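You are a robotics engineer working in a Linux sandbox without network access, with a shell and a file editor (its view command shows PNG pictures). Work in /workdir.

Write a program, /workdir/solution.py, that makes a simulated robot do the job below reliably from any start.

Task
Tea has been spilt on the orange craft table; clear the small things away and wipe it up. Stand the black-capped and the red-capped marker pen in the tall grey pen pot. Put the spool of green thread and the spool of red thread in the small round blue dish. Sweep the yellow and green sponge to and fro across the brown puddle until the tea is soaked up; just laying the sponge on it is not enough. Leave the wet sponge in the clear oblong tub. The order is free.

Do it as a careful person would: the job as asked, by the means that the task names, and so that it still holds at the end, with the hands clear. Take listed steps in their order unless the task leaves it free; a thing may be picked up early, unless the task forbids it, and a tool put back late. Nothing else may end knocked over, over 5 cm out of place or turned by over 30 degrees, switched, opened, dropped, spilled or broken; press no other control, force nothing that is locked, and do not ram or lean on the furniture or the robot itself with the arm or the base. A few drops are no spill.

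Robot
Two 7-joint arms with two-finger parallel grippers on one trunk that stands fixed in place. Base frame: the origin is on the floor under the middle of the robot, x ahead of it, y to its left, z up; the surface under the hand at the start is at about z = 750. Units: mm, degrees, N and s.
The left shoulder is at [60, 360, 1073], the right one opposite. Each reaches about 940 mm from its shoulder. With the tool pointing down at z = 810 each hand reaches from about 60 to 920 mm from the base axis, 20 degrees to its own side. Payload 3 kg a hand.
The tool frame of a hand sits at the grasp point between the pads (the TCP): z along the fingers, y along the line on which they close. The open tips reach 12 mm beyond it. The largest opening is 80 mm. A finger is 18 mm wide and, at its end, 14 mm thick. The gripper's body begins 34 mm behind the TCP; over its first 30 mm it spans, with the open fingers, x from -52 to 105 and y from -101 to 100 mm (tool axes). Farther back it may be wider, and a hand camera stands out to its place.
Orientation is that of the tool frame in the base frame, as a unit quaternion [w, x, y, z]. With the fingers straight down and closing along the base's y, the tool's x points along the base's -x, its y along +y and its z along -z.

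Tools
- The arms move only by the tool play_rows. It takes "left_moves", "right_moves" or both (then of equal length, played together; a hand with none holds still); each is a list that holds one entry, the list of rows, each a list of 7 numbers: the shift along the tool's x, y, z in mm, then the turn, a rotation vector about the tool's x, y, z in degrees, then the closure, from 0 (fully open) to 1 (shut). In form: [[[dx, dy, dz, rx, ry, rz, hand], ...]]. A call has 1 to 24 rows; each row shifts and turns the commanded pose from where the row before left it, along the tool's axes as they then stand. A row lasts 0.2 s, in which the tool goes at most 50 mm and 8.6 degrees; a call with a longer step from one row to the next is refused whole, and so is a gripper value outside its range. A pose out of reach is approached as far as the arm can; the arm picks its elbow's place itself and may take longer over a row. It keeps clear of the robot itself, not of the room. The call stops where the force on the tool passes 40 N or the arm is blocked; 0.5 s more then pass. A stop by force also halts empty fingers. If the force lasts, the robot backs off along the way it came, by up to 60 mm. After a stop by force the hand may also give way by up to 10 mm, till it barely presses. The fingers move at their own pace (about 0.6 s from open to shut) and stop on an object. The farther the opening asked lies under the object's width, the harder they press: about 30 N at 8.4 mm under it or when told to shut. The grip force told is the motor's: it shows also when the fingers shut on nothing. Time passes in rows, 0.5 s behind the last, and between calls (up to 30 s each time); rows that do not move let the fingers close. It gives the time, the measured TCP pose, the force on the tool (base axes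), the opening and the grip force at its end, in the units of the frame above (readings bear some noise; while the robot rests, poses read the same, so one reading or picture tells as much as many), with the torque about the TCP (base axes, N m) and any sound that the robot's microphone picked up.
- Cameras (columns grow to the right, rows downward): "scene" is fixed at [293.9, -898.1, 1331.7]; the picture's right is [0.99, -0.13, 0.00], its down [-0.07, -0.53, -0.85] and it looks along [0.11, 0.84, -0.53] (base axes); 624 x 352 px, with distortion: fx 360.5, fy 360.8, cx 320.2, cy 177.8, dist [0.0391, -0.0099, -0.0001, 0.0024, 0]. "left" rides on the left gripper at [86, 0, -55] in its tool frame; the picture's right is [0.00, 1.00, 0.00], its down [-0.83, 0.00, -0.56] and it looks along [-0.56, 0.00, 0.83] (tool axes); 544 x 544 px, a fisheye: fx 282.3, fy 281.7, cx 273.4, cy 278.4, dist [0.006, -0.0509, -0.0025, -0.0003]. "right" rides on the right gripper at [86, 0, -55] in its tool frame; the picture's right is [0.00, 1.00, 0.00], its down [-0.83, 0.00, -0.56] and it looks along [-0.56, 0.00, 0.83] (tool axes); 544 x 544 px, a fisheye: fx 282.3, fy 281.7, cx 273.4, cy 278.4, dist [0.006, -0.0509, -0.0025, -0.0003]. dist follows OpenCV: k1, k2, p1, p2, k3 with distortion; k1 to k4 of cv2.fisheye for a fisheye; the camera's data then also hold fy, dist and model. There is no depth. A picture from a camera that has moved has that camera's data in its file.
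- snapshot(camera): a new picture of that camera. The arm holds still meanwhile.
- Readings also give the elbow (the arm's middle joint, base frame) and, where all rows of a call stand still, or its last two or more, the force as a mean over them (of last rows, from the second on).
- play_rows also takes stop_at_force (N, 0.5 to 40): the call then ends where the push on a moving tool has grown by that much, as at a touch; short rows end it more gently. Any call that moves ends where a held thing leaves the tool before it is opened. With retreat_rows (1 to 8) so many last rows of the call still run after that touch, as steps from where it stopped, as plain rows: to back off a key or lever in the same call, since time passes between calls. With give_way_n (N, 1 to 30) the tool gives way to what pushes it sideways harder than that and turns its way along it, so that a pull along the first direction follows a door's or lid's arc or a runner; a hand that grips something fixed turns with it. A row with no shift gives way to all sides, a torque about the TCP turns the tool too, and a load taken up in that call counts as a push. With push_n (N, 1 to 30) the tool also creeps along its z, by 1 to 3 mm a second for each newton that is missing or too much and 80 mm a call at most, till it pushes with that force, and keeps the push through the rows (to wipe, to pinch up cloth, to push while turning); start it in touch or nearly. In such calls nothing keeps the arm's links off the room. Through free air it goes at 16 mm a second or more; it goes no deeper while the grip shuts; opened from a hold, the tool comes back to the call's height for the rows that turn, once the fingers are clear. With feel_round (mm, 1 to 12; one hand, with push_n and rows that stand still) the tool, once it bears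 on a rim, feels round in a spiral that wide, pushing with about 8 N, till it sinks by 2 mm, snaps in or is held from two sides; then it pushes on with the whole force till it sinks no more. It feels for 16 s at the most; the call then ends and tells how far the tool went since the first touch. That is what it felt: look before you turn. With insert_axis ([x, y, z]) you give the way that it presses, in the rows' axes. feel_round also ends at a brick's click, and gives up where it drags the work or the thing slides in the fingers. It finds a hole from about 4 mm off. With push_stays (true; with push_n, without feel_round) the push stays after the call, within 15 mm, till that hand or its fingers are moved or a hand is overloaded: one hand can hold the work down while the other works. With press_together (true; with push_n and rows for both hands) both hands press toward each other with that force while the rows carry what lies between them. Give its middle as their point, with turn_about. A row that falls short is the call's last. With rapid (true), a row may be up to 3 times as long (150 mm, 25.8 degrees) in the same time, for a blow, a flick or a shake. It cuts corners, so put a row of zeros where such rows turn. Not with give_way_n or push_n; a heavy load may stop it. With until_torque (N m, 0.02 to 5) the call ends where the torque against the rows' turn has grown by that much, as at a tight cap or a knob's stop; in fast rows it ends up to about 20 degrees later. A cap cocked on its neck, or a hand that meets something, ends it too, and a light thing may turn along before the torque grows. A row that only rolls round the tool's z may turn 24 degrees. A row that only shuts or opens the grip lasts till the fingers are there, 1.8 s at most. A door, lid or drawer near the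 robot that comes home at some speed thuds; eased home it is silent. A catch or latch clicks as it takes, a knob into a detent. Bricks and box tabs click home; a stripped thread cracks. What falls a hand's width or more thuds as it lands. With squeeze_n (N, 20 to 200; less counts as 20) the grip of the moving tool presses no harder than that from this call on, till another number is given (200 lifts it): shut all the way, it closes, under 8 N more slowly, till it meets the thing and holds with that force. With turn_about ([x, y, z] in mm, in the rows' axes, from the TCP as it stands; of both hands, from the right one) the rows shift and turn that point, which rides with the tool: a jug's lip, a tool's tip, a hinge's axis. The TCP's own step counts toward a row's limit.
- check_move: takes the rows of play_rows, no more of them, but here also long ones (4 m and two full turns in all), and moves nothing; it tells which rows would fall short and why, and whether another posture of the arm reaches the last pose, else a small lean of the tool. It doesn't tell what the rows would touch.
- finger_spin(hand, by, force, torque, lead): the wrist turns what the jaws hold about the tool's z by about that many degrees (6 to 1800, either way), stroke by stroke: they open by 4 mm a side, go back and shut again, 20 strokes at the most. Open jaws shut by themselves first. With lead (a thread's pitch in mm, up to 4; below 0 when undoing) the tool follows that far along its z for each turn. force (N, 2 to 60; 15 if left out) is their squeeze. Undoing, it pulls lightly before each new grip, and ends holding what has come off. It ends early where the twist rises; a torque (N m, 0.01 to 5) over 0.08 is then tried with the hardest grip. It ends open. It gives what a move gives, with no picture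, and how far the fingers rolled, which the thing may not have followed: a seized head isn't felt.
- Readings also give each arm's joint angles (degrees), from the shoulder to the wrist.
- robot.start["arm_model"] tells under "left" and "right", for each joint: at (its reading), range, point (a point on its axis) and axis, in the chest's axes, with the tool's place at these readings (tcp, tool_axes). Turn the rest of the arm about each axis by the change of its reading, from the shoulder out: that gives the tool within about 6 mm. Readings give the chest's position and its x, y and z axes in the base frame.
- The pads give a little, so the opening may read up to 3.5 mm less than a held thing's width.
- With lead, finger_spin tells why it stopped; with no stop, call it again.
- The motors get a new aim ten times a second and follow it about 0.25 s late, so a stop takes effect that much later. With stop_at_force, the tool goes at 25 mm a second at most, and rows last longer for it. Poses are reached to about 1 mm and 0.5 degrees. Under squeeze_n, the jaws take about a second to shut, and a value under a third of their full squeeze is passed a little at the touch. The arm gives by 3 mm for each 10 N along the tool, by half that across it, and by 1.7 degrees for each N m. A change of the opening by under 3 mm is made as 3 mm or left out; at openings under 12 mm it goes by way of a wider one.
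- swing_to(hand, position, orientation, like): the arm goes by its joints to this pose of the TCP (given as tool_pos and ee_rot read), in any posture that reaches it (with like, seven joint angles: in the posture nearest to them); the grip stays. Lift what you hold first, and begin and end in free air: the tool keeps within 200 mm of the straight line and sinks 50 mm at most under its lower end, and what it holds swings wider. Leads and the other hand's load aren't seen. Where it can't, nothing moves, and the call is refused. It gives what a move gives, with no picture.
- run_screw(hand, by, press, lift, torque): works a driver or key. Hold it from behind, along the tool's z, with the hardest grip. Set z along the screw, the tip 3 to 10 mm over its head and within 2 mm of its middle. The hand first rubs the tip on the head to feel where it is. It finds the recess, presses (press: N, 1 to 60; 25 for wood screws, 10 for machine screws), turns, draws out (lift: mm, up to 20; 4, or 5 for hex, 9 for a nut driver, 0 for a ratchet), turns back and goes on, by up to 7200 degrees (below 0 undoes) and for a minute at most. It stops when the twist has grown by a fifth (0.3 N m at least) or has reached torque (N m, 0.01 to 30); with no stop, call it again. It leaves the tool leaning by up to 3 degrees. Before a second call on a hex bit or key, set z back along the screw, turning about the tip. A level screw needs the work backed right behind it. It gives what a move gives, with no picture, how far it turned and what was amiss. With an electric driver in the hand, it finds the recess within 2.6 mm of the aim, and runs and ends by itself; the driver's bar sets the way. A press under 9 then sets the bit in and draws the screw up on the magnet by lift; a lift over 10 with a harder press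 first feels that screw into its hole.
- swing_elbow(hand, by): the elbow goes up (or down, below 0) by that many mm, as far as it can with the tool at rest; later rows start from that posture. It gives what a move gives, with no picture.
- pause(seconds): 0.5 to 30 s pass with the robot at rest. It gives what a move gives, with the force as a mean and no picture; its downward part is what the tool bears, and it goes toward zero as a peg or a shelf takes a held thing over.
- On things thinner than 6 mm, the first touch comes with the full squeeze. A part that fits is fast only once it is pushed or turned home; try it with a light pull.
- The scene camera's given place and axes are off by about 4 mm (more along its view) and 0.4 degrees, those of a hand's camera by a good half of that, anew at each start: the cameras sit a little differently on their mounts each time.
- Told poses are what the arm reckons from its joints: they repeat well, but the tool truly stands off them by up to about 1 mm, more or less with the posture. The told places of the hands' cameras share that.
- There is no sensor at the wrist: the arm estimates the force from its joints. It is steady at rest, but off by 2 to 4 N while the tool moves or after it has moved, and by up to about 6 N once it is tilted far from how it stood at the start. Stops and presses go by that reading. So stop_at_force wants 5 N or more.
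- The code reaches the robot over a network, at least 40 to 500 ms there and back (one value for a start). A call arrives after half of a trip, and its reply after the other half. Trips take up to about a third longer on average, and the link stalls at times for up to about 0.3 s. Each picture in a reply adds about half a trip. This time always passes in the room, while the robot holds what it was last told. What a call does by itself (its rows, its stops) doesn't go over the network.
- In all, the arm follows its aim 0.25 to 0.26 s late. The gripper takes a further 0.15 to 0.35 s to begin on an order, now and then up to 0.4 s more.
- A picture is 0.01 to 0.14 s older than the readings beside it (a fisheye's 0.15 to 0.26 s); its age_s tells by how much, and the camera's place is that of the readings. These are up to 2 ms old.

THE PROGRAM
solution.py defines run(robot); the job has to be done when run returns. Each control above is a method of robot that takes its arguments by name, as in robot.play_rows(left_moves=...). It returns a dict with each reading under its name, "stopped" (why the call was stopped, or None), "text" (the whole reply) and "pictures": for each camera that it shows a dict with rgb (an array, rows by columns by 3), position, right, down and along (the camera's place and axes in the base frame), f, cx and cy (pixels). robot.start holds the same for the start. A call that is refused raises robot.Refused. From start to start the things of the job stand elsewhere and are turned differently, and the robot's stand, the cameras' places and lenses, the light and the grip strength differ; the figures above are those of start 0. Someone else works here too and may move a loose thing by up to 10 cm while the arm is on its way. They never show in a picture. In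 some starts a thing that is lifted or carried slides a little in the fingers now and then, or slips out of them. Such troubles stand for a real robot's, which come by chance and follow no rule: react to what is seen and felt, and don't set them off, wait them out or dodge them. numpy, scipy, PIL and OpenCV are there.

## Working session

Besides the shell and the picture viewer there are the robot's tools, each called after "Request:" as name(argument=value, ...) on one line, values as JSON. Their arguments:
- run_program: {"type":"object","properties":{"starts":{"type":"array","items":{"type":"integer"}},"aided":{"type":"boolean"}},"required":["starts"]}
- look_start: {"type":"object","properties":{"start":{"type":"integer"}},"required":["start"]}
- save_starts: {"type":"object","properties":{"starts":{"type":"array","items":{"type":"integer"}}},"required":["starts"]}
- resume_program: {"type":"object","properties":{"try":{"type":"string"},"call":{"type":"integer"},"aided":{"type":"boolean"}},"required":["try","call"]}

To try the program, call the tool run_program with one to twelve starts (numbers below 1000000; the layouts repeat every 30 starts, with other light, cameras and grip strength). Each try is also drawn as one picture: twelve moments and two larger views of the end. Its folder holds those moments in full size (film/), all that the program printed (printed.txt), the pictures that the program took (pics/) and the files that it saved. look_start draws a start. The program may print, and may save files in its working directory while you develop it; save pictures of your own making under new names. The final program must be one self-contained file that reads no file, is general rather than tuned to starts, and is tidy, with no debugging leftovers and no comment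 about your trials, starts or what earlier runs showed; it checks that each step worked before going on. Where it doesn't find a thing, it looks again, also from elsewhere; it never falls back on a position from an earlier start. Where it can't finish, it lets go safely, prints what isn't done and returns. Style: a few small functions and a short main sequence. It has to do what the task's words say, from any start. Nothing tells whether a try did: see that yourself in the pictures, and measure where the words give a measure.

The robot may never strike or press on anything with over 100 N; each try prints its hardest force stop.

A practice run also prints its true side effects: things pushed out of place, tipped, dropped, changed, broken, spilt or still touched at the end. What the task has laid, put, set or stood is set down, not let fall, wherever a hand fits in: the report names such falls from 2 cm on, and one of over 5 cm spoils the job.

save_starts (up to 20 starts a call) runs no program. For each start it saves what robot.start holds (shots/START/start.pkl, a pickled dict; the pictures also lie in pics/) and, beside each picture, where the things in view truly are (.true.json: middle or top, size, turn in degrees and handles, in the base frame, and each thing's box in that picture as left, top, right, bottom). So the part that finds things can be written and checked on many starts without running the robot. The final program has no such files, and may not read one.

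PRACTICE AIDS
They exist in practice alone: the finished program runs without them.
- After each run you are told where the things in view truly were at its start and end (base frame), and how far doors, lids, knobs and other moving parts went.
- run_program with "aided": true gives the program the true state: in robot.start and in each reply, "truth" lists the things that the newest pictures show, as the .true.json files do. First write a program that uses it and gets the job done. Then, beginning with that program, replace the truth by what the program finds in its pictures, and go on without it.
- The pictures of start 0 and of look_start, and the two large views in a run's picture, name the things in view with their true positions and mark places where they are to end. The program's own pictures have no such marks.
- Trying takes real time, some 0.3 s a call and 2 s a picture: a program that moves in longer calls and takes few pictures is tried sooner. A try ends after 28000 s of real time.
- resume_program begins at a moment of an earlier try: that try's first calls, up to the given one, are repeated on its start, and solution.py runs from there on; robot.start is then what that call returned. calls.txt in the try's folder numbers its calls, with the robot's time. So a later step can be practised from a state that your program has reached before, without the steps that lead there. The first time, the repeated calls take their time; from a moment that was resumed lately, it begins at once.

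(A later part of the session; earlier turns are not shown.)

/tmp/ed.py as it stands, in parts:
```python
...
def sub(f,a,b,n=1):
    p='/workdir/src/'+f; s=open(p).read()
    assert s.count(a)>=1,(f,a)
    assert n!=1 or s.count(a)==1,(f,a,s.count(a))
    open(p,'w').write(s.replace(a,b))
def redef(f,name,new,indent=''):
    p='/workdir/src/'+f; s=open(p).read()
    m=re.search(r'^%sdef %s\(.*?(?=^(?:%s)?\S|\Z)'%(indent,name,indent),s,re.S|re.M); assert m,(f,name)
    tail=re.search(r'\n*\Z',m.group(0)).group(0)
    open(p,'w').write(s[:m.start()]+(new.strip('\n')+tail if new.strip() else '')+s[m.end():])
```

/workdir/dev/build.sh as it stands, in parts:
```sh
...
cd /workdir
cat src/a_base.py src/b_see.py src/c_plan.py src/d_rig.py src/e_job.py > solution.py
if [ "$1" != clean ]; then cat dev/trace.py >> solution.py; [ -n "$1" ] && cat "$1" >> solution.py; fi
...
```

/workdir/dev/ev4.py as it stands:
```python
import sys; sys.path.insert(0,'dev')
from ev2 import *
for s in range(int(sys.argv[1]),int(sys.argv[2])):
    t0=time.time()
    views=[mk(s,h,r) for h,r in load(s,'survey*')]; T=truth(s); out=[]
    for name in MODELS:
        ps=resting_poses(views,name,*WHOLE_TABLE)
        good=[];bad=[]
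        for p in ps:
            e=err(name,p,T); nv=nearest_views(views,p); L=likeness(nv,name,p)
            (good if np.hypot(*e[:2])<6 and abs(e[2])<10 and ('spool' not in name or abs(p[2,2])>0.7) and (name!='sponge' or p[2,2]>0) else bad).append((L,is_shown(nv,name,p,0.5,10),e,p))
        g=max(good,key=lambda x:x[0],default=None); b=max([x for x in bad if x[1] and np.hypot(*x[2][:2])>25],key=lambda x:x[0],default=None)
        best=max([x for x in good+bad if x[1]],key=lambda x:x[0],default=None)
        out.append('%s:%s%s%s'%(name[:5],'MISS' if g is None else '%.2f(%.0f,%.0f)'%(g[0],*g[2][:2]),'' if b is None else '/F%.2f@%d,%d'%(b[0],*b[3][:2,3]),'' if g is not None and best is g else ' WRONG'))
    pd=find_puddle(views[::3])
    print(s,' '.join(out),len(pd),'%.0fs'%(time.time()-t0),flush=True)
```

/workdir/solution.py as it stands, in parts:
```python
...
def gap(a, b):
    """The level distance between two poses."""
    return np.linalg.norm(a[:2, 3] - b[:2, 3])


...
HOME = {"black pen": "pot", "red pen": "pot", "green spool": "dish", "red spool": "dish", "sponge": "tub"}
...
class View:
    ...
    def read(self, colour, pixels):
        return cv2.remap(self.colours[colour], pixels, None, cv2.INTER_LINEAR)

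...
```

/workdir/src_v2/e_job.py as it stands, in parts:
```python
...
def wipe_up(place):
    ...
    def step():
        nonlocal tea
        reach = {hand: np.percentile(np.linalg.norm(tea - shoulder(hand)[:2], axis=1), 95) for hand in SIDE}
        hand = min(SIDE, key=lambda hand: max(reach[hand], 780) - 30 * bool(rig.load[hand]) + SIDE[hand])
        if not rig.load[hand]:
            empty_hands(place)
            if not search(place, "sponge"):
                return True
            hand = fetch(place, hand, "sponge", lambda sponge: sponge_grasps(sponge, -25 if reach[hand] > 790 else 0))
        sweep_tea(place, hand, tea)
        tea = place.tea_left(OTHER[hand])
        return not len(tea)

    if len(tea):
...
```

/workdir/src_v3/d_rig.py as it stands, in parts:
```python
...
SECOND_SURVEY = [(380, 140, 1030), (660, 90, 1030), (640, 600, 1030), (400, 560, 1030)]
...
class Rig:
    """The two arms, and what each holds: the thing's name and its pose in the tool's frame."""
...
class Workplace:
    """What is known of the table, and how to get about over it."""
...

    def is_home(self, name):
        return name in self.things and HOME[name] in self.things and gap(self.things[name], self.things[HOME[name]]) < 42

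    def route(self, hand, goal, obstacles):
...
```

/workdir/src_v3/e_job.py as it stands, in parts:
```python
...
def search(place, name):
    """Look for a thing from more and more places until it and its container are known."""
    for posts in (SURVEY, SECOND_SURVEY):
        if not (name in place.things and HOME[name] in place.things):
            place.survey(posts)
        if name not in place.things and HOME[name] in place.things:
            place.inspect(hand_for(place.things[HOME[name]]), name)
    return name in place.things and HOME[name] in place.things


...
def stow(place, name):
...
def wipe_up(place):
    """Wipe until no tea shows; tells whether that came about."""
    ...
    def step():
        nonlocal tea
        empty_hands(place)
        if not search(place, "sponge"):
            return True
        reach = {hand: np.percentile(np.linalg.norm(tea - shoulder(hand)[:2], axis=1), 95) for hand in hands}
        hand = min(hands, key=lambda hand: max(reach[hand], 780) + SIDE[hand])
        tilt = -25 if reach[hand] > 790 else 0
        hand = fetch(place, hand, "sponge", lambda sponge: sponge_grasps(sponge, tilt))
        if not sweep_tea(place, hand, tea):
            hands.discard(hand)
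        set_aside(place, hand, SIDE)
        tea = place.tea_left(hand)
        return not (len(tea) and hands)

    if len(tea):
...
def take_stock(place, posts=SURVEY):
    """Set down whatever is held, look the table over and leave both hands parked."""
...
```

```bash
cd /workdir; export OMP_NUM_THREADS=1 OPENBLAS_NUM_THREADS=1; timeout 570 python dev/ev4.py 40 70
```

```text
40 pot:0.74(-1,-0) dish:0.90(-0,-1) tub:0.86(-1,-2) black:0.83(-0,-1) red p:0.84(-1,-0) green:0.85(-1,-1) red s:0.84(-0,-1) spong:0.75(-2,-2) 1137 12s
41 pot:0.76(2,-4) dish:0.88(2,-0) tub:0.84(3,-1) black:0.72(2,-3) red p:0.80(0,-5) green:0.67(3,-0) red s:0.75(2,-1) spong:0.81(2,-2) 1167 11s
42 pot:0.78(-3,2) dish:0.89(-2,0) tub:0.82(-2,-1) black:0.73(-4,-0) red p:0.80(-5,-0) green:0.69(-3,0) red s:0.82(-3,-0) spong:0.73(-4,-0) 1350 11s
43 pot:0.75(-0,3) dish:0.88(-1,-0) tub:0.86(-0,0) black:0.72(-1,-0) red p:0.59(0,-0) green:0.80(-2,-1) red s:0.79(-0,-0) spong:0.78(-2,-0) 1208 11s
44 pot:0.76(1,-2) dish:0.90(3,-1) tub:0.76(3,-0) black:0.86(3,-2) red p:0.82(3,-1) green:0.79(3,-1) red s:0.81(3,-1) spong:0.85(3,-2) 1210 11s
45 pot:0.79(-1,-0) dish:0.88(-1,-0) tub:0.80(1,-1) black:0.80(1,1) red p:0.83(-1,1) green:0.76(-0,0) red s:0.82(-1,0) spong:0.77(-1,-1) 1198 11s
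46 pot:0.73(3,-0) dish:0.77(-3,2) tub:0.74(-3,2) black:0.77(-0,-3) red p:0.72(-1,-4) green:0.78(-3,2) red s:0.62(-2,1) spong:0.63(-4,-1) 1242 11s
47 pot:0.78(1,-2) dish:0.87(-2,-1) tub:0.86(-1,-1) black:0.79(-1,-1) red p:0.79(1,-2) green:0.83(-1,-1) red s:0.82(-1,-1) spong:0.76(-1,-2) 1200 11s
48 pot:0.82(2,-1) dish:0.87(-2,-2) tub:0.85(-0,-2) black:0.79(-1,-2) red p:0.85(2,-1) green:0.79(-1,-2) red s:0.82(-0,-3) spong:0.83(-1,-3) 1216 11s
49 pot:0.78(-1,-2) dish:0.87(1,-2) tub:0.78(2,-2) black:0.79(-1,-0) red p:0.79(-1,-3) green:0.79(1,-2) red s:0.71(-0,-3) spong:0.63(-1,-3) 1085 11s
50 pot:0.83(-2,-0) dish:0.75(-5,-1) tub:0.84(-3,-2) black:0.81(-2,-0) red p:0.80(-6,-2) green:0.77(-4,-1) red s:0.76(-4,-1) spong:0.84(-4,-1) 1213 11s
51 pot:0.77(-1,-2) dish:0.82(0,-0) tub:0.83(1,-2) black:0.76(-1,-1) red p:0.80(-2,-1) green:0.80(1,-1) red s:0.75(-0,-0) spong:0.83(-0,-0) 1100 11s
52 pot:0.81(-0,0) dish:0.80(-1,-1) tub:0.80(0,-3) black:0.85(-1,0) red p:0.85(-1,-3) green:0.77(-0,-1) red s:0.79(-0,-1) spong:0.80(-1,-1) 1151 12s
53 pot:0.75(1,4) dish:0.84(-2,2) tub:0.75(-2,2) black:0.80(1,4) red p:0.82(-1,3) green:0.83(-1,2) red s:0.83(-1,2) spong:0.69(-3,1) 1174 11s
54 pot:0.80(-0,2) dish:0.87(1,0) tub:0.85(-0,1) black:0.86(-1,0) red p:0.88(-2,1) green:0.81(1,0) red s:0.82(1,0) spong:0.87(2,0) 1324 12s
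55 pot:0.75(-3,0) dish:0.88(-3,-3) tub:0.75(-1,-2) black:0.86(-2,0) red p:0.88(-1,-2) green:0.77(-1,-3) red s:0.84(-0,-1) spong:0.83(-1,-2) 1265 13s
56 pot:0.79(-2,2) dish:0.86(-2,1) tub:0.82(-0,-0) black:0.79(-1,0) red p:0.87(-3,0) green:0.80(-1,-1) red s:0.80(-1,2) spong:0.83(-2,-0) 1272 12s
57 pot:0.72(0,2) dish:0.91(-1,-1) tub:0.86(0,-1) black:0.84(-0,1) red p:0.80(-2,-2) green:0.81(-1,-2) red s:0.82(-1,-2) spong:0.76(-1,-2) 1289 13s
58 pot:0.77(2,0) dish:0.80(-1,-1) tub:0.75(-1,-3) black:0.82(1,-3) red p:0.86(-1,-1) green:0.79(-1,-1) red s:0.73(-1,-1) spong:0.71(-1,-2) 1022 13s
59 pot:0.77(-0,-0) dish:0.80(-1,1) tub:0.82(1,-1) black:0.76(-2,1) red p:0.67(-3,-2) green:0.80(0,-0) red s:0.81(-0,0) spong:0.70(-1,-1) 1117 13s
60 pot:0.80(-1,2) dish:0.87(-0,-1) tub:0.81(0,-1) black:0.84(-1,-0) red p:0.85(1,2) green:0.83(-0,-1) red s:0.80(0,-1) spong:0.76(1,-0) 1287 12s
61 pot:0.77(-1,1) dish:0.85(-0,2) tub:0.83(1,1) black:0.69(2,-1) red p:0.73(-0,1) green:0.80(-0,1) red s:0.83(-1,1) spong:0.80(-1,1) 1255 11s
62 pot:0.81(1,-0) dish:0.86(-0,-1) tub:0.80(1,-1) black:0.89(1,-2) red p:0.87(-1,0) green:0.84(-0,-1) red s:0.80(-1,-1) spong:0.83(-1,-2) 1105 11s
63 pot:0.76(-1,-0) dish:0.87(-1,-1) tub:0.79(0,-1) black:0.85(-1,1) red p:0.85(-1,-0) green:0.81(-1,0) red s:0.79(-1,-0) spong:0.80(-1,-0) 1139 14s
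64 pot:0.73(-1,1) dish:0.89(-1,2) tub:0.85(-2,2) black:0.81(-1,-0) red p:0.86(-2,1) green:0.87(-1,2) red s:0.82(-0,2) spong:0.87(-0,2) 1200 14s
65 pot:0.81(-1,-1) dish:0.85(-2,1) tub:0.83(-1,0) black:0.83(-1,-1) red p:0.84(-1,-1) green:0.76(-2,-2) red s:0.83(-1,-0) spong:0.83(-2,-1) 1235 13s
66 pot:0.78(0,2) dish:0.84(-3,-0) tub:0.78(-1,1) black:0.79(-1,-0) red p:0.78(-2,3) green:0.78(-2,1) red s:0.74(-3,-1) spong:0.79(-1,1) 1233 12s
67 pot:0.79(1,0) dish:0.87(2,2) tub:0.81(2,2) black:0.83(1,-2) red p:0.84(3,0) green:0.84(1,1) red s:0.82(2,-0) spong:0.75(4,1) 1211 12s
68 pot:0.71(-0,4) dish:0.81(-1,2) tub:0.87(0,1) black:0.84(-2,3) red p:0.84(-2,0) green:0.80(-0,0) red s:0.84(-0,1) spong:0.79(-1,0) 1213 13s
69 pot:0.81(-0,0) dish:0.88(0,1) tub:0.82(2,0) black:0.82(-1,-1) red p:0.84(-2,0) green:0.84(0,1) red s:0.76(-0,1) spong:0.85(0,-0) 1225 12s
```

Request:
run_program(starts=[170,171,172,173,174,175,176,177,178,187,198,199], aided=true)

```text
start 170: the program ran to its end; ended at 407 s after 185 calls; force stops 0; side effects: none; picture: runs/020_start170/film.png
truly, at the start (base frame, mm): marker pen middle [570.0, 319.0, 759.0], turned -91.0 degrees; pen pot middle [642.0, 531.0, 799.0], turned 9.0 degrees; marker pen middle [777.0, 260.0, 759.0], turned 63.0 degrees; thread spool middle [592.0, -201.0, 771.0], turned -124.0 degrees; dish for yarn ends middle [793.0, -351.0, 773.0], turned -87.0 degrees; thread spool middle [705.0, -357.0, 771.0], turned -162.0 degrees; sponge middle [612.0, -110.0, 766.0]; plastic tub middle [628.0, -556.0, 780.0], turned 76.0 degrees
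truly, at the end (base frame, mm): marker pen middle [641.0, 518.0, 819.0], turned -86.0 degrees; pen pot middle [641.0, 531.0, 799.0], turned 9.0 degrees; marker pen middle [614.0, 533.0, 822.0], turned -37.0 degrees; thread spool middle [779.0, -355.0, 779.0], turned -124.0 degrees; dish for yarn ends middle [793.0, -351.0, 773.0], turned -87.0 degrees; thread spool middle [811.0, -350.0, 779.0], turned 17.0 degrees; sponge middle [626.0, -564.0, 770.0]; plastic tub middle [628.0, -556.0, 780.0], turned 76.0 degrees
tea 1216
tea 22
tea 0
done
calls 185 pictures 47 cpu 92

start 171: the program ran to its end; ended at 492 s after 197 calls; force stops 0; side effects: none; picture: runs/020_start171/film.png
truly, at the start (base frame, mm): marker pen middle [557.0, 183.0, 759.0], turned -82.0 degrees; pen pot middle [692.0, 243.0, 799.0], turned 107.0 degrees; marker pen middle [736.0, 481.0, 759.0], turned 2.0 degrees; thread spool middle [815.0, -293.0, 771.0], turned -98.0 degrees; dish for yarn ends middle [557.0, -399.0, 773.0], turned -101.0 degrees; thread spool middle [717.0, -174.0, 771.0], turned -35.0 degrees; sponge middle [710.0, -389.0, 766.0]; plastic tub middle [625.0, -612.0, 780.0], turned 97.0 degrees
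truly, at the end (base frame, mm): marker pen middle [688.0, 230.0, 819.0], turned -94.0 degrees; pen pot middle [692.0, 243.0, 799.0], turned 107.0 degrees; marker pen middle [714.0, 243.0, 821.0], turned -117.0 degrees; thread spool middle [573.0, -399.0, 779.0], turned -98.0 degrees; dish for yarn ends middle [557.0, -399.0, 773.0], turned -101.0 degrees; thread spool middle [540.0, -400.0, 779.0], turned -35.0 degrees; sponge middle [624.0, -603.0, 770.0]; plastic tub middle [625.0, -612.0, 780.0], turned 97.0 degrees
tea 1100
tea 18
tea 0
done
calls 197 pictures 48 cpu 94

start 172: the program ran to its end; ended at 415 s after 182 calls; force stops 0; side effects: none; picture: runs/020_start172/film.png
truly, at the start (base frame, mm): marker pen middle [671.0, 195.0, 759.0], turned 26.0 degrees; pen pot middle [718.0, 538.0, 799.0], turned -159.0 degrees; marker pen middle [781.0, 354.0, 759.0], turned 151.0 degrees; thread spool middle [629.0, -235.0, 771.0], turned -34.0 degrees; dish for yarn ends middle [594.0, -340.0, 773.0], turned 81.0 degrees; thread spool middle [723.0, -240.0, 771.0], turned 53.0 degrees; sponge middle [662.0, -97.0, 766.0]; plastic tub middle [609.0, -553.0, 780.0], turned 44.0 degrees
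truly, at the end (base frame, mm): marker pen middle [728.0, 529.0, 819.0], turned -41.0 degrees; pen pot middle [718.0, 538.0, 799.0], turned -159.0 degrees; marker pen middle [728.0, 560.0, 821.0], turned -55.0 degrees; thread spool middle [574.0, -340.0, 779.0], turned -38.0 degrees; dish for yarn ends middle [594.0, -340.0, 773.0], turned 81.0 degrees; thread spool middle [610.0, -343.0, 779.0], turned 51.0 degrees; sponge middle [603.0, -559.0, 770.0]; plastic tub middle [609.0, -553.0, 780.0], turned 44.0 degrees
tea 1157
tea 22
tea 0
(right hand): the held thing left the tool
done
calls 182 pictures 46 cpu 88

start 173: the program ran to its end; ended at 431 s after 177 calls; force stops 0; side effects: none; picture: runs/020_start173/film.png
truly, at the start (base frame, mm): marker pen middle [436.0, 188.0, 759.0], turned -87.0 degrees; pen pot middle [456.0, 464.0, 799.0], turned -78.0 degrees; marker pen middle [784.0, 304.0, 759.0], turned -14.0 degrees; thread spool middle [508.0, -189.0, 771.0], turned 48.0 degrees; dish for yarn ends middle [671.0, -280.0, 773.0], turned 12.0 degrees; thread spool middle [555.0, -349.0, 771.0], turned -136.0 degrees; sponge middle [662.0, -168.0, 766.0]; plastic tub middle [488.0, -546.0, 780.0], turned -164.0 degrees
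truly, at the end (base frame, mm): marker pen middle [454.0, 450.0, 819.0], turned -89.0 degrees; pen pot middle [456.0, 464.0, 799.0], turned -78.0 degrees; marker pen middle [477.0, 467.0, 821.0], turned -48.0 degrees; thread spool middle [654.0, -279.0, 779.0], turned 49.0 degrees; dish for yarn ends middle [671.0, -280.0, 773.0], turned 12.0 degrees; thread spool middle [686.0, -274.0, 779.0], turned -135.0 degrees; sponge middle [481.0, -548.0, 770.0]; plastic tub middle [488.0, -546.0, 780.0], turned -164.0 degrees; yarn skein middle [764.0, 600.0, 790.0], turned 90.0 degrees
tea 1364
tea 0
done
calls 177 pictures 46 cpu 95

start 174: the program ran to its end; ended at 479 s after 193 calls; force stops 0; side effects: none; picture: runs/020_start174/film.png
truly, at the start (base frame, mm): marker pen middle [460.0, 199.0, 759.0], turned 79.0 degrees; pen pot middle [459.0, 488.0, 799.0], turned -21.0 degrees; marker pen middle [550.0, 340.0, 759.0], turned 73.0 degrees; thread spool middle [496.0, -37.0, 771.0], turned 20.0 degrees; dish for yarn ends middle [565.0, -287.0, 773.0], turned -95.0 degrees; thread spool middle [534.0, -92.0, 771.0], turned -128.0 degrees; sponge middle [458.0, -294.0, 766.0]; plastic tub middle [495.0, -525.0, 780.0], turned -52.0 degrees
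truly, at the end (base frame, mm): marker pen middle [464.0, 477.0, 818.0], turned -59.0 degrees; pen pot middle [459.0, 488.0, 799.0], turned -21.0 degrees; marker pen middle [434.0, 479.0, 822.0], turned 12.0 degrees; thread spool middle [542.0, -291.0, 779.0], turned 21.0 degrees; dish for yarn ends middle [565.0, -287.0, 773.0], turned -95.0 degrees; thread spool middle [575.0, -270.0, 779.0], turned -123.0 degrees; sponge middle [488.0, -516.0, 770.0]; plastic tub middle [495.0, -525.0, 780.0], turned -52.0 degrees; yarn skein middle [695.0, -555.0, 798.0], turned 90.0 degrees; red yarn middle [695.0, 511.0, 753.0]; yarn skein middle [664.0, 700.0, 790.0], turned 90.0 degrees
tea 1254
(left hand): the force on the tool changed by as much as was asked
tea 16
tea 0
done
calls 193 pictures 51 cpu 106

start 175: the program ran to its end; ended at 423 s after 195 calls; force stops 0; side effects: none; picture: runs/020_start175/film.png
truly, at the start (base frame, mm): marker pen middle [581.0, 432.0, 759.0], turned -62.0 degrees; pen pot middle [619.0, 703.0, 799.0], turned 46.0 degrees; marker pen middle [691.0, 327.0, 759.0], turned -165.0 degrees; thread spool middle [767.0, -188.0, 771.0], turned 66.0 degrees; dish for yarn ends middle [722.0, -394.0, 773.0], turned 71.0 degrees; thread spool middle [565.0, 30.0, 771.0], turned 12.0 degrees; sponge middle [571.0, -83.0, 766.0]; plastic tub middle [556.0, -323.0, 780.0], turned 86.0 degrees
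truly, at the end (base frame, mm): marker pen middle [624.0, 691.0, 819.0], turned -60.0 degrees; pen pot middle [619.0, 703.0, 799.0], turned 46.0 degrees; marker pen middle [635.0, 724.0, 821.0], turned -72.0 degrees; thread spool middle [740.0, -394.0, 779.0], turned 65.0 degrees; dish for yarn ends middle [722.0, -394.0, 773.0], turned 71.0 degrees; thread spool middle [702.0, -395.0, 779.0], turned 20.0 degrees; sponge middle [555.0, -330.0, 770.0]; plastic tub middle [556.0, -323.0, 780.0], turned 86.0 degrees
tea 1262
tea 16
tea 0
done
calls 195 pictures 48 cpu 92

start 176: the program ran to its end; ended at 660 s after 266 calls; force stops 0; side effects: none; picture: runs/020_start176/film.png
truly, at the start (base frame, mm): marker pen middle [564.0, 236.0, 759.0], turned -142.0 degrees; pen pot middle [736.0, 601.0, 799.0], turned -90.0 degrees; marker pen middle [566.0, 401.0, 759.0], turned 73.0 degrees; thread spool middle [598.0, -229.0, 771.0], turned 178.0 degrees; dish for yarn ends middle [781.0, -174.0, 773.0], turned -172.0 degrees; thread spool middle [774.0, 16.0, 771.0], turned 124.0 degrees; sponge middle [579.0, -67.0, 766.0]; plastic tub middle [677.0, -446.0, 780.0], turned 44.0 degrees
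truly, at the end (base frame, mm): marker pen middle [733.0, 588.0, 819.0], turned -97.0 degrees; pen pot middle [736.0, 601.0, 799.0], turned -90.0 degrees; marker pen middle [711.0, 607.0, 821.0], turned -108.0 degrees; thread spool middle [759.0, -175.0, 779.0], turned 173.0 degrees; dish for yarn ends middle [781.0, -174.0, 773.0], turned -172.0 degrees; thread spool middle [797.0, -183.0, 779.0], turned 124.0 degrees; sponge middle [671.0, -451.0, 770.0]; plastic tub middle [677.0, -446.0, 780.0], turned 44.0 degrees
tea 1249
(left hand): the held thing left the tool
trying again: the black pen slipped out
(left hand): the held thing left the tool
trying again: the red pen slipped out
(left hand): the held thing left the tool
trying again: the red pen slipped out
tea 8
tea 0
done
calls 266 pictures 74 cpu 172

start 177: the program ran to its end; ended at 512 s after 219 calls; force stops 0; side effects: none; picture: runs/020_start177/film.png
truly, at the start (base frame, mm): marker pen middle [545.0, 481.0, 759.0], turned -94.0 degrees; pen pot middle [671.0, 710.0, 799.0], turned 41.0 degrees; marker pen middle [771.0, 276.0, 759.0], turned 122.0 degrees; thread spool middle [758.0, -104.0, 771.0], turned 88.0 degrees; dish for yarn ends middle [698.0, -462.0, 773.0], turned -167.0 degrees; thread spool middle [855.0, -296.0, 771.0], turned 83.0 degrees; sponge middle [680.0, -112.0, 766.0]; plastic tub middle [602.0, -296.0, 780.0], turned -115.0 degrees
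truly, at the end (base frame, mm): marker pen middle [672.0, 696.0, 819.0], turned -84.0 degrees; pen pot middle [671.0, 710.0, 799.0], turned 41.0 degrees; marker pen middle [655.0, 698.0, 821.0], turned -67.0 degrees; thread spool middle [715.0, -462.0, 779.0], turned 87.0 degrees; dish for yarn ends middle [698.0, -462.0, 773.0], turned -167.0 degrees; thread spool middle [680.0, -462.0, 779.0], turned 82.0 degrees; sponge middle [607.0, -285.0, 770.0]; plastic tub middle [602.0, -295.0, 780.0], turned -115.0 degrees
truly, parts that move: dial turns from 0 (shut) to 355 (open) degrees: 0 at the start, 0 to 0 on the way, 0 at the end
tea 1253
tea 8
(right hand): the held thing left the tool
(right hand): the held thing left the tool
trying again: the way for the sponge was barred
tea 0
done
calls 219 pictures 55 cpu 110

start 178: the program ran to its end; ended at 682 s after 308 calls; force stops 0; side effects: none; picture: runs/020_start178/film.png
truly, at the start (base frame, mm): marker pen middle [688.0, 89.0, 759.0], turned 166.0 degrees; pen pot middle [662.0, 611.0, 799.0], turned -168.0 degrees; marker pen middle [629.0, 190.0, 759.0], turned 49.0 degrees; thread spool middle [762.0, -60.0, 771.0], turned -127.0 degrees; dish for yarn ends middle [753.0, -334.0, 773.0], turned -112.0 degrees; thread spool middle [751.0, -430.0, 771.0], turned 8.0 degrees; sponge middle [652.0, -136.0, 766.0]; plastic tub middle [582.0, -624.0, 780.0], turned -179.0 degrees
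truly, at the end (base frame, mm): marker pen middle [658.0, 600.0, 819.0], turned -108.0 degrees; pen pot middle [662.0, 611.0, 799.0], turned -168.0 degrees; marker pen middle [638.0, 605.0, 821.0], turned -90.0 degrees; thread spool middle [770.0, -333.0, 779.0], turned -127.0 degrees; dish for yarn ends middle [753.0, -334.0, 773.0], turned -112.0 degrees; thread spool middle [736.0, -333.0, 779.0], turned 9.0 degrees; sponge middle [575.0, -624.0, 770.0]; plastic tub middle [582.0, -624.0, 780.0], turned -179.0 degrees
tea 1000
(left hand): the held thing left the tool
trying again: the black pen slipped out
(left hand): the held thing left the tool
trying again: the black pen slipped out
(left hand): the held thing left the tool
trying again: the black pen slipped out
(left hand): the held thing left the tool
trying again: the black pen slipped out
tea 54
tea 25
tea 0
done
calls 308 pictures 84 cpu 185

start 187: the program ran to its end; ended at 494 s after 192 calls; force stops 0; side effects: none; picture: runs/020_start187/film.png
truly, at the start (base frame, mm): marker pen middle [373.0, 364.0, 759.0], turned 119.0 degrees; pen pot middle [389.0, 536.0, 799.0], turned -67.0 degrees; marker pen middle [567.0, 194.0, 759.0], turned -44.0 degrees; thread spool middle [602.0, -445.0, 771.0], turned 145.0 degrees; dish for yarn ends middle [456.0, -482.0, 773.0], turned -113.0 degrees; thread spool middle [474.0, -105.0, 771.0], turned -56.0 degrees; sponge middle [301.0, -179.0, 766.0]; plastic tub middle [336.0, -630.0, 780.0], turned 6.0 degrees; yarn skein middle [595.0, -655.0, 798.0], turned 90.0 degrees
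truly, at the end (base frame, mm): marker pen middle [380.0, 526.0, 819.0], turned -128.0 degrees; pen pot middle [388.0, 536.0, 799.0], turned -67.0 degrees; marker pen middle [373.0, 559.0, 821.0], turned -55.0 degrees; thread spool middle [438.0, -482.0, 779.0], turned 146.0 degrees; dish for yarn ends middle [456.0, -482.0, 773.0], turned -113.0 degrees; thread spool middle [471.0, -486.0, 779.0], turned -58.0 degrees; sponge middle [328.0, -630.0, 770.0]; plastic tub middle [336.0, -630.0, 780.0], turned 6.0 degrees; yarn skein middle [564.0, 600.0, 790.0], turned 90.0 degrees; yarn skein middle [595.0, -655.0, 798.0], turned 90.0 degrees; red yarn middle [595.0, 411.0, 753.0]; yarn skein middle [689.0, 630.0, 790.0], turned 90.0 degrees
truly, parts that move: phone holder's jaw slides from 0 (shut) to 20 (open) mm: -0 at the start, -0 to -0 on the way, -0 at the end
tea 1050
(right hand): the force on the tool changed by as much as was asked
tea 23
tea 0
done
calls 192 pictures 49 cpu 108

start 198: the program ran to its end; ended at 437 s after 181 calls; force stops 0; side effects: none; picture: runs/020_start198/film.png
truly, at the start (base frame, mm): marker pen middle [727.0, 134.0, 759.0], turned 79.0 degrees; pen pot middle [541.0, 465.0, 799.0], turned 146.0 degrees; marker pen middle [640.0, 358.0, 759.0], turned -108.0 degrees; thread spool middle [725.0, -170.0, 771.0], turned -141.0 degrees; dish for yarn ends middle [713.0, -293.0, 773.0], turned -137.0 degrees; thread spool middle [562.0, -109.0, 771.0], turned 30.0 degrees; sponge middle [575.0, -199.0, 766.0]; plastic tub middle [557.0, -400.0, 780.0], turned -109.0 degrees
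truly, at the end (base frame, mm): marker pen middle [545.0, 452.0, 819.0], turned -61.0 degrees; pen pot middle [541.0, 465.0, 799.0], turned 147.0 degrees; marker pen middle [561.0, 478.0, 821.0], turned -87.0 degrees; thread spool middle [729.0, -292.0, 779.0], turned -139.0 degrees; dish for yarn ends middle [713.0, -293.0, 773.0], turned -137.0 degrees; thread spool middle [697.0, -288.0, 779.0], turned 62.0 degrees; sponge middle [555.0, -409.0, 770.0]; plastic tub middle [557.0, -400.0, 780.0], turned -109.0 degrees
tea 1222
(left hand): the held thing left the tool
SOUND ['heard: thud']
trying again: the black pen slipped out
tea 0
done
calls 181 pictures 49 cpu 122

start 199: the program ran to its end; ended at 372 s after 178 calls; force stops 0; side effects: none; picture: runs/020_start199/film.png
truly, at the start (base frame, mm): marker pen middle [647.0, 129.0, 759.0], turned 8.0 degrees; pen pot middle [568.0, 402.0, 799.0], turned -80.0 degrees; marker pen middle [762.0, 286.0, 759.0], turned -140.0 degrees; thread spool middle [715.0, -431.0, 771.0], turned -171.0 degrees; dish for yarn ends middle [714.0, -533.0, 773.0], turned 85.0 degrees; thread spool middle [751.0, -29.0, 771.0], turned -60.0 degrees; sponge middle [649.0, -118.0, 766.0]; plastic tub middle [544.0, -379.0, 780.0], turned 59.0 degrees
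truly, at the end (base frame, mm): marker pen middle [578.0, 391.0, 819.0], turned -57.0 degrees; pen pot middle [568.0, 402.0, 799.0], turned -80.0 degrees; marker pen middle [549.0, 405.0, 821.0], turned -57.0 degrees; thread spool middle [731.0, -533.0, 779.0], turned -171.0 degrees; dish for yarn ends middle [714.0, -533.0, 773.0], turned 85.0 degrees; thread spool middle [697.0, -534.0, 779.0], turned -61.0 degrees; sponge middle [540.0, -386.0, 770.0]; plastic tub middle [544.0, -379.0, 780.0], turned 59.0 degrees
truly, parts that move: dial turns from 0 (shut) to 355 (open) degrees: 0 at the start, 0 to 0 on the way, 0 at the end
tea 1020
(right hand): the held thing left the tool
tea 16
(right hand): the held thing left the tool
tea 0
done
calls 178 pictures 46 cpu 95
```

```bash
cd /workdir; grep -n -B7 "held thing left" runs/020_start178/trace.txt | cut -c1-210 | head -60; echo; grep -n -B5 -A3 "held thing left" runs/020_start177/trace.txt | cut -c1-230
```

```text
54-      find black pen: (810.9,250.5,758.0) z[0.00,1.00,0.00] L0.85 err [-3.1 -0.5 -1. ]
55-    option c0 (811,297,767) lean(-40,0) yaw90 op46
56-    #34 t86 l move{'stop_at_force': 10} n2 -> (811,297,767) lean(-40,0) yaw90 err0.5 ok F[0 1 4] w45.8/0.0 q5-7 [36 61 64] model b64 r61 sp32
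57-    glance ['left', 'black pen']
58-      #35 look 11 left 
59-      find black pen: (810.7,250.4,758.0) z[-0.00,1.00,0.00] L0.77 err [-3.3 -0.6 -1. ]
60-    #36 fingers 0 -> w19.3 f33.9
61:    STOPPED stopped in row 3 (left hand): the held thing left the tool; the commanded pose is now the measured one
--
96-    #55 t145 l move{'stop_at_force': 10} n2 -> (806,300,766) lean(-40,0) yaw89 err0.4 ok F[1 1 3] w45.5/0.1 q5-7 [40 61 62] model b63 r60 sp37
97-    glance ['left', 'black pen']
98-      #56 look 19 left 
99-      find black pen: (805.0,252.1,759.0) z[0.01,1.00,0.00] L0.80 err [-3.  -0.9 -1. ]
100-    #57 fingers 0 -> w16.8 f33.9
101-    #58 t148 l move{'step': 20} n1 -> (806,300,797) lean(-40,0) yaw89 err0.8 ok F[0 1 0] w16.8/34.6 q5-7 [39 62 63] model b64 r61 sp42
102-  option c22 (666,608,868) lean(-25,-25) yaw-45 op32
103:  STOPPED stopped in row 11 (left hand): the held thing left the tool; the commanded pose is now the measured one
--
135-      find black pen: (785.6,406.3,759.0) z[-0.01,1.00,0.00] L0.87 err [-1.4 -0.7 -1. ]
136-    option c0 (785,453,767) lean(-40,-0) yaw90 op46
137-    #78 t205 l move{'stop_at_force': 10} n2 -> (785,453,766) lean(-40,-0) yaw91 err0.5 ok F[0 1 4] w46.0/0.0 q5-7 [37 70 56] model b71 r54 sp30
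138-    glance ['left', 'black pen']
139-      #79 look 27 left 
140-      find black pen: (784.7,405.9,759.0) z[-0.01,1.00,0.00] L0.81 err [-2.3 -1.1 -1. ]
141-    #80 fingers 0 -> w16.8 f33.9
142:    STOPPED stopped in row 3 (left hand): the held thing left the tool; the commanded pose is now the measured one
--
177-    #99 t262 l move{'stop_at_force': 10} n2 -> (786,454,767) lean(-40,-1) yaw91 err0.5 ok F[2 1 1] w45.8/0.0 q5-7 [39 71 55] model b71 r54 sp30
178-    glance ['left', 'black pen']
179-      #100 look 35 left 
180-      find black pen: (785.5,406.7,759.0) z[-0.02,1.00,0.00] L0.81 err [-2.5 -0.3 -1. ]
181-    #101 fingers 0 -> w16.8 f33.6
182-    #102 t265 l move{'step': 20} n1 -> (786,455,796) lean(-40,-1) yaw91 err0.9 ok F[1 1 0] w16.8/34.1 q5-7 [39 72 56] model b72 r55 sp35
183-  option c22 (656,609,868) lean(-25,25) yaw-135 op32
184:  STOPPED stopped in row 14 (left hand): the held thing left the tool; the commanded pose is now the measured one

200-    #133 t322 r move{'stop_at_force': 10} n2 -> (651,-110,774) lean(-0,-0) yaw0 err0.7 ok F[ 0  0 -1] w79.9/0.0 q5-7 [-13  34  31] model b33 r23 sp158
201-    glance ['right', 'sponge']
202-      #134 look 32 right 
203-      find sponge: NONE
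204-    #135 fingers 47 -> w47.4 f5.5
205:    STOPPED stopped in row 3 (right hand): the held thing left the tool; the commanded pose is now the measured one
206-    #136 t326 r move{'step': 20} n1 -> (651,-110,803) lean(0,-0) yaw0 err1.0 ok F[ 1  0 -2] w47.4/4.9 q5-7 [-12  36  30] model b36 r23 sp163
207-  SWEEP_TEA ['right']  (call 136, cpu 65)
208-    #138 t330 r move n7 -> (553,111,783) lean(-0,-0) yaw-0 err0.5 ok F[ 1 -2  0] w47.4/5.5 q5-7 [-13  40  52] model b40 r44 sp120
209-    #139 t334 r move{'step': 15} n5 -> (553,111,772) lean(0,0) yaw-0 err0.9 ok F[0 2 3] w47.4/4.9 q5-7 [-12  40  51] model b39 r43 sp118
210-    #140 t335 r move{'step': 20} n1 -> (553,110,801) lean(0,0) yaw-0 err1.1 ok F[1 2 0] w47.4/5.5 q5-7 [-12  42  50] model b41 r43 sp122
211-  SET_ASIDE ['right']  (call 140, cpu 65)
212-    #141 look 33 right tub L0.00
213-    option c61 (650,-110,773) lean(0,-0) yaw-0 op80
214:    STOPPED stopped in row 1 (right hand): the held thing left the tool; the commanded pose is now the measured one
215-    #143 t337 r move n7 -> (553,111,801) lean(0,0) yaw-0 err241.7 SHORT of (650,-110,818) lean(0,-0) yaw-0 F[1 2 0] w47.4/5.4 q5-7 [-12  42  50] model b41 r43 sp122
216-    !! set_aside Setback('the way for the sponge was barred')
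217-  RECOVER []  (call 143, cpu 66)
```

```bash
cd /workdir; grep -n -B6 "held thing left" runs/020_start176/trace.txt runs/020_start198/trace.txt | cut -c25-230; grep -h "held .* pen\|held .* spool" runs/020*/trace.txt | sed 's/^ *//' | awk 'NR%3==0' | head -70
```

```text
txt-31-    option c2 (528,207,767) lean(25,-32) yaw-142 op46
txt-32-    #19 t69 l move{'stop_at_force': 10} n2 -> (529,206,766) lean(24,-32) yaw-142 err0.7 ok F[ 2  0 -1] w45.9/0.0 q5-7 [-99  39 -29] model b34 r-26 sp286
txt-33-    glance ['left', 'black pen']
txt-34-      #20 look 8 left 
txt-35-      find black pen: (566.1,235.6,759.0) z[-0.79,-0.61,0.00] L0.73 err [ 2.1 -0.4 -0. ]
txt-36-    #21 fingers 0 -> w19.1 f36.9
txt:37:    STOPPED stopped in row 3 (left hand): the held thing left the tool; the commanded pose is now the measured one

txt-106-    glance ['left', 'red pen']
txt-107-      #63 look 21 left 
txt-108-      find red pen: (564.4,400.4,759.0) z[0.29,0.96,0.00] L0.71 err [-1.6 -0.6  0. ]
txt-109-    #64 fingers 0 -> w19.1 f37.5
txt-110-    #65 t185 l move{'step': 20} n1 -> (578,444,797) lean(-38,12) yaw73 err0.4 ok F[ 1 -1 -2] w19.1/37.2 q5-7 [27 61 34] model b64 r29 sp187
txt-111-  option c63 (710,606,867) lean(-43,-12) yaw-75 op32
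txt:112:  STOPPED stopped in row 16 (left hand): the held thing left the tool; the commanded pose is now the measured one

txt-168-    option c0 (690,393,767) lean(-20,35) yaw30 op46
txt-169-    #99 t274 l move{'stop_at_force': 10} n2 -> (689,392,767) lean(-20,35) yaw30 err0.7 ok F[-1  3  0] w45.9/0.1 q5-7 [-4 92 26] model b92 r18 sp31
txt-170-    glance ['left', 'red pen']
txt-171-      #100 look 32 left 
txt-172-      find red pen: (649.6,370.1,759.0) z[0.87,0.50,0.00] L0.81 err [-1.4 -0.9 -1. ]
txt-173-    #101 fingers 0 -> w16.8 f37.1
txt:174:    STOPPED stopped in row 3 (left hand): the held thing left the tool; the commanded pose is now the measured one

txt-33-    glance ['left', 'black pen']
txt-34-      #19 look 8 left 
txt-35-      find black pen: (724.1,131.7,759.0) z[0.19,0.98,0.00] L0.74 err [-2.9 -2.3  0. ]
txt-36-    #20 fingers 0 -> w19.6 f24.3
txt-37-    #21 t66 l move{'step': 20} n1 -> (734,178,796) lean(-39,8) yaw79 err0.8 ok F[1 1 1] w19.6/25.0 q5-7 [44 57 56] model b59 r54 sp87
txt-38-  option c22 (534,461,868) lean(-18,31) yaw-150 op32
txt:39:  STOPPED stopped in row 7 (left hand): the held thing left the tool; the commanded pose is now the measured one
held red pen: [38.   0.  28.7] tilt62.0 -> [38.2  0.  30.7] tilt60.5 L0.65
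held green spool: [-5.6  0.  22.4] tilt-16.3 -> [-7.8  0.  21.3] tilt-21.3 L0.32
held black pen: [31.1 -0.  36. ] tilt50.0 -> [30.8 -0.  37.7] tilt49.6 L0.59
held red pen: [31.1  0.  36. ] tilt50.0 -> [30.3  0.  34.3] tilt50.9 L0.63
held green spool: [-2.1  0.  26.3] tilt-0.5 -> [-3.9  0.  26.5] tilt-3.0 L0.42
held black pen: [38.  -0.  28.7] tilt62.0 -> [37.9 -0.  29.8] tilt61.9 L0.71
held red pen: [38.   0.  29.4] tilt62.4 -> [38.3  0.  31.8] tilt60.7 L0.40
held red spool: [ 0.   0.  23.5] tilt0.0 -> [-2.7  0.  25.8] tilt-1.4 L0.61
held black pen: [32.4 -0.  38. ] tilt49.2 -> [32.3 -0.  37.8] tilt49.4 L0.34
held red pen: [29.8  0.  34.8] tilt53.8 -> [29.3  0.  35. ] tilt53.7 L0.31
held red spool: [-5.   0.  22.8] tilt-15.0 -> [-7.2  0.  24. ] tilt-16.0 L0.59
held black pen: [31.5 -0.  38. ] tilt49.6 -> [30.4 -0.  39.1] tilt50.2 L0.53
held red pen: [30.5  0.  34.3] tilt50.4 -> [25.6  0.  30.5] tilt49.8 L0.35
held red spool: [-5.   0.  22.8] tilt-15.0 -> [-6.1  0.  23.8] tilt-15.6 L0.63
held black pen: [38.3 -0.  29.5] tilt62.0 -> [39.3 -0.  28.7] tilt63.0 L0.40
held red pen: [30.4  0.  37.8] tilt50.0 -> [30.5  0.  39.2] tilt49.4 L0.35
held red spool: [ 0.   0.  23.5] tilt0.0 -> [-0.7  0.  24.4] tilt-0.8 L0.65
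held black pen: [30.6  0.  38.3] tilt50.2 -> [30.5  0.  38.6] tilt50.6 L0.34
held red pen: [29.3 -0.  34.8] tilt50.8 -> [29.8 -0.  37.8] tilt48.7 L0.31
held red spool: [-5.   0.  22.8] tilt-15.0 -> [-7.   0.  23.8] tilt-15.6 L0.67
held black pen: [31.4  0.  38.1] tilt49.8 -> [31.2  0.  38.2] tilt49.5 L0.52
held green spool: [ 0.   0.  23.5] tilt0.0 -> [-0.9  0.  24.4] tilt-1.4 L0.56
held red spool: [-1.1  0.  24.6] tilt-1.2 -> [-1.3  0.  24.8] tilt-1.3 L0.36
held black pen: [37.6  0.  30.7] tilt61.3 -> [37.7  0.  30.6] tilt61.6 L0.38
held green spool: [ 0.   0.  23.5] tilt0.0 -> [-1.7  0.  25.9] tilt-1.1 L0.58
held red spool: [-1.3  0.  24.7] tilt-0.6 -> [-1.1  0.  24.7] tilt-0.3 L0.38
held black pen: [30.7  0.  37.9] tilt48.3 -> [30.4  0.  38.2] tilt48.1 L0.48
held green spool: [-5.   0.  22.8] tilt-15.0 -> [-5.6  0.  24.2] tilt-15.8 L0.54
held red spool: [-6.7  0.  23.9] tilt-16.4 -> [-6.8  0.  23.9] tilt-16.4 L0.47
held red pen: [31.1 -0.  36. ] tilt50.0 -> [33.2 -0.  36.6] tilt49.9 L0.65
held green spool: [-1.4  0.  25.2] tilt-1.1 -> [-4.2  0.  26.8] tilt-2.4 L0.50
held black pen: [38.   0.  28.7] tilt62.0 -> [38.   0.  33.1] tilt62.3 L0.64
held red pen: [30.8  0.  37.7] tilt49.9 -> [30.1  0.  38.1] tilt49.2 L0.31
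held red spool: [ 0.   0.  23.5] tilt0.0 -> [-0.3  0.  23.5] tilt-1.9 L0.58
```

```bash
cd /workdir; python - <<'E'
exec(open('/tmp/ed.py').read())
sub('d_rig.py','''        return name in self.things and HOME[name] in self.things and gap(self.things[name], self.things[HOME[name]]) < 42
''','''        return self.knows(name) and gap(self.things[name], self.things[HOME[name]]) < 42
''')
sub('d_rig.py','''    def is_home(self, name):
''','''    def knows(self, name):
        """Whether both the thing and its container have been found."""
        return name in self.things and HOME.get(name) in self.things

    def is_home(self, name):
''')
sub('e_job.py','''        if not (name in place.things and HOME[name] in place.things):
''','''        if not place.knows(name):
''')
sub('e_job.py','''    return name in place.things and HOME[name] in place.things
''','''    return place.knows(name)
''')
sub('e_job.py','''        if not search(place, "sponge"):
            return True
''','''        if not (hands and search(place, "sponge")):
            return True
''')
sub('e_job.py','''        return not (len(tea) and hands)
''','''        return not len(tea)
''')
redef('e_job.py','run','''
def check_over(place):
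    """Look at the whole table once more, and put back whatever is not in its container."""
    take_stock(place)
    astray = [name for name in HOME if not place.is_home(name)]
    for name in astray:
        stow(place, name)
    if astray:
        take_stock(place)


def report(place, dry):
    undone = [f"the {name} is not seen in the {HOME[name]}" for name in HOME if not place.is_home(name)]
    undone += [] if dry else ["the tea is not seen to be wiped up"]
    print("not done: " + "; ".join(undone) if undone else "done")


def run(robot):
    place = Workplace(Rig(robot))
    take_stock(place)
    if not len(place.puddle):
        take_stock(place, SECOND_SURVEY)
    for name in ("black pen", "red pen", "green spool", "red spool"):
        stow(place, name)
    dry = wipe_up(place)
    stow(place, "sponge")
    check_over(place)
    report(place, dry)
''')
E
tail -60 src/e_job.py; dev/build.sh clean; awk 'length>120' solution.py | wc -l; awk 'length>120 {print FILENAME": "FNR": "length}' src/*.py; python -m pyflakes solution.py 2>&1 | head
```

```text
    """Wipe until no tea shows; tells whether that came about."""
    tea, hands = place.puddle, set(SIDE)

    def step():
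        nonlocal tea
        empty_hands(place)
        if not (hands and search(place, "sponge")):
            return True
        reach = {hand: np.percentile(np.linalg.norm(tea - shoulder(hand)[:2], axis=1), 95) for hand in hands}
        hand = min(hands, key=lambda hand: max(reach[hand], 780) + SIDE[hand])
        tilt = -25 if reach[hand] > 790 else 0
        hand = fetch(place, hand, "sponge", lambda sponge: sponge_grasps(sponge, tilt))
        if not sweep_tea(place, hand, tea):
            hands.discard(hand)
        set_aside(place, hand, SIDE)
        tea = place.tea_left(hand)
        return not len(tea)

    if len(tea):
        persist(place, step, 8)
    return len(place.puddle) and not len(tea)


def take_stock(place, posts=SURVEY):
    """Set down whatever is held, look the table over and leave both hands parked."""
    def step():
        empty_hands(place)
        place.survey(posts)
        return True

    persist(place, step, 3)


def check_over(place):
    """Look at the whole table once more, and put back whatever is not in its container."""
    take_stock(place)
    astray = [name for name in HOME if not place.is_home(name)]
    for name in astray:
        stow(place, name)
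    if astray:
        take_stock(place)


def report(place, dry):
    undone = [f"the {name} is not seen in the {HOME[name]}" for name in HOME if not place.is_home(name)]
    undone += [] if dry else ["the tea is not seen to be wiped up"]
    print("not done: " + "; ".join(undone) if undone else "done")


def run(robot):
    place = Workplace(Rig(robot))
    take_stock(place)
    if not len(place.puddle):
        take_stock(place, SECOND_SURVEY)
    for name in ("black pen", "red pen", "green spool", "red spool"):
        stow(place, name)
    dry = wipe_up(place)
    stow(place, "sponge")
    check_over(place)
    report(place, dry)
1234 solution.py
8
src/b_see.py: 94: 127
src/b_see.py: 142: 124
src/c_plan.py: 117: 121
src/c_plan.py: 152: 125
src/c_plan.py: 177: 126
src/c_plan.py: 206: 125
src/d_rig.py: 195: 123
src/e_job.py: 74: 123
python3.13: No module named pyflakes
```

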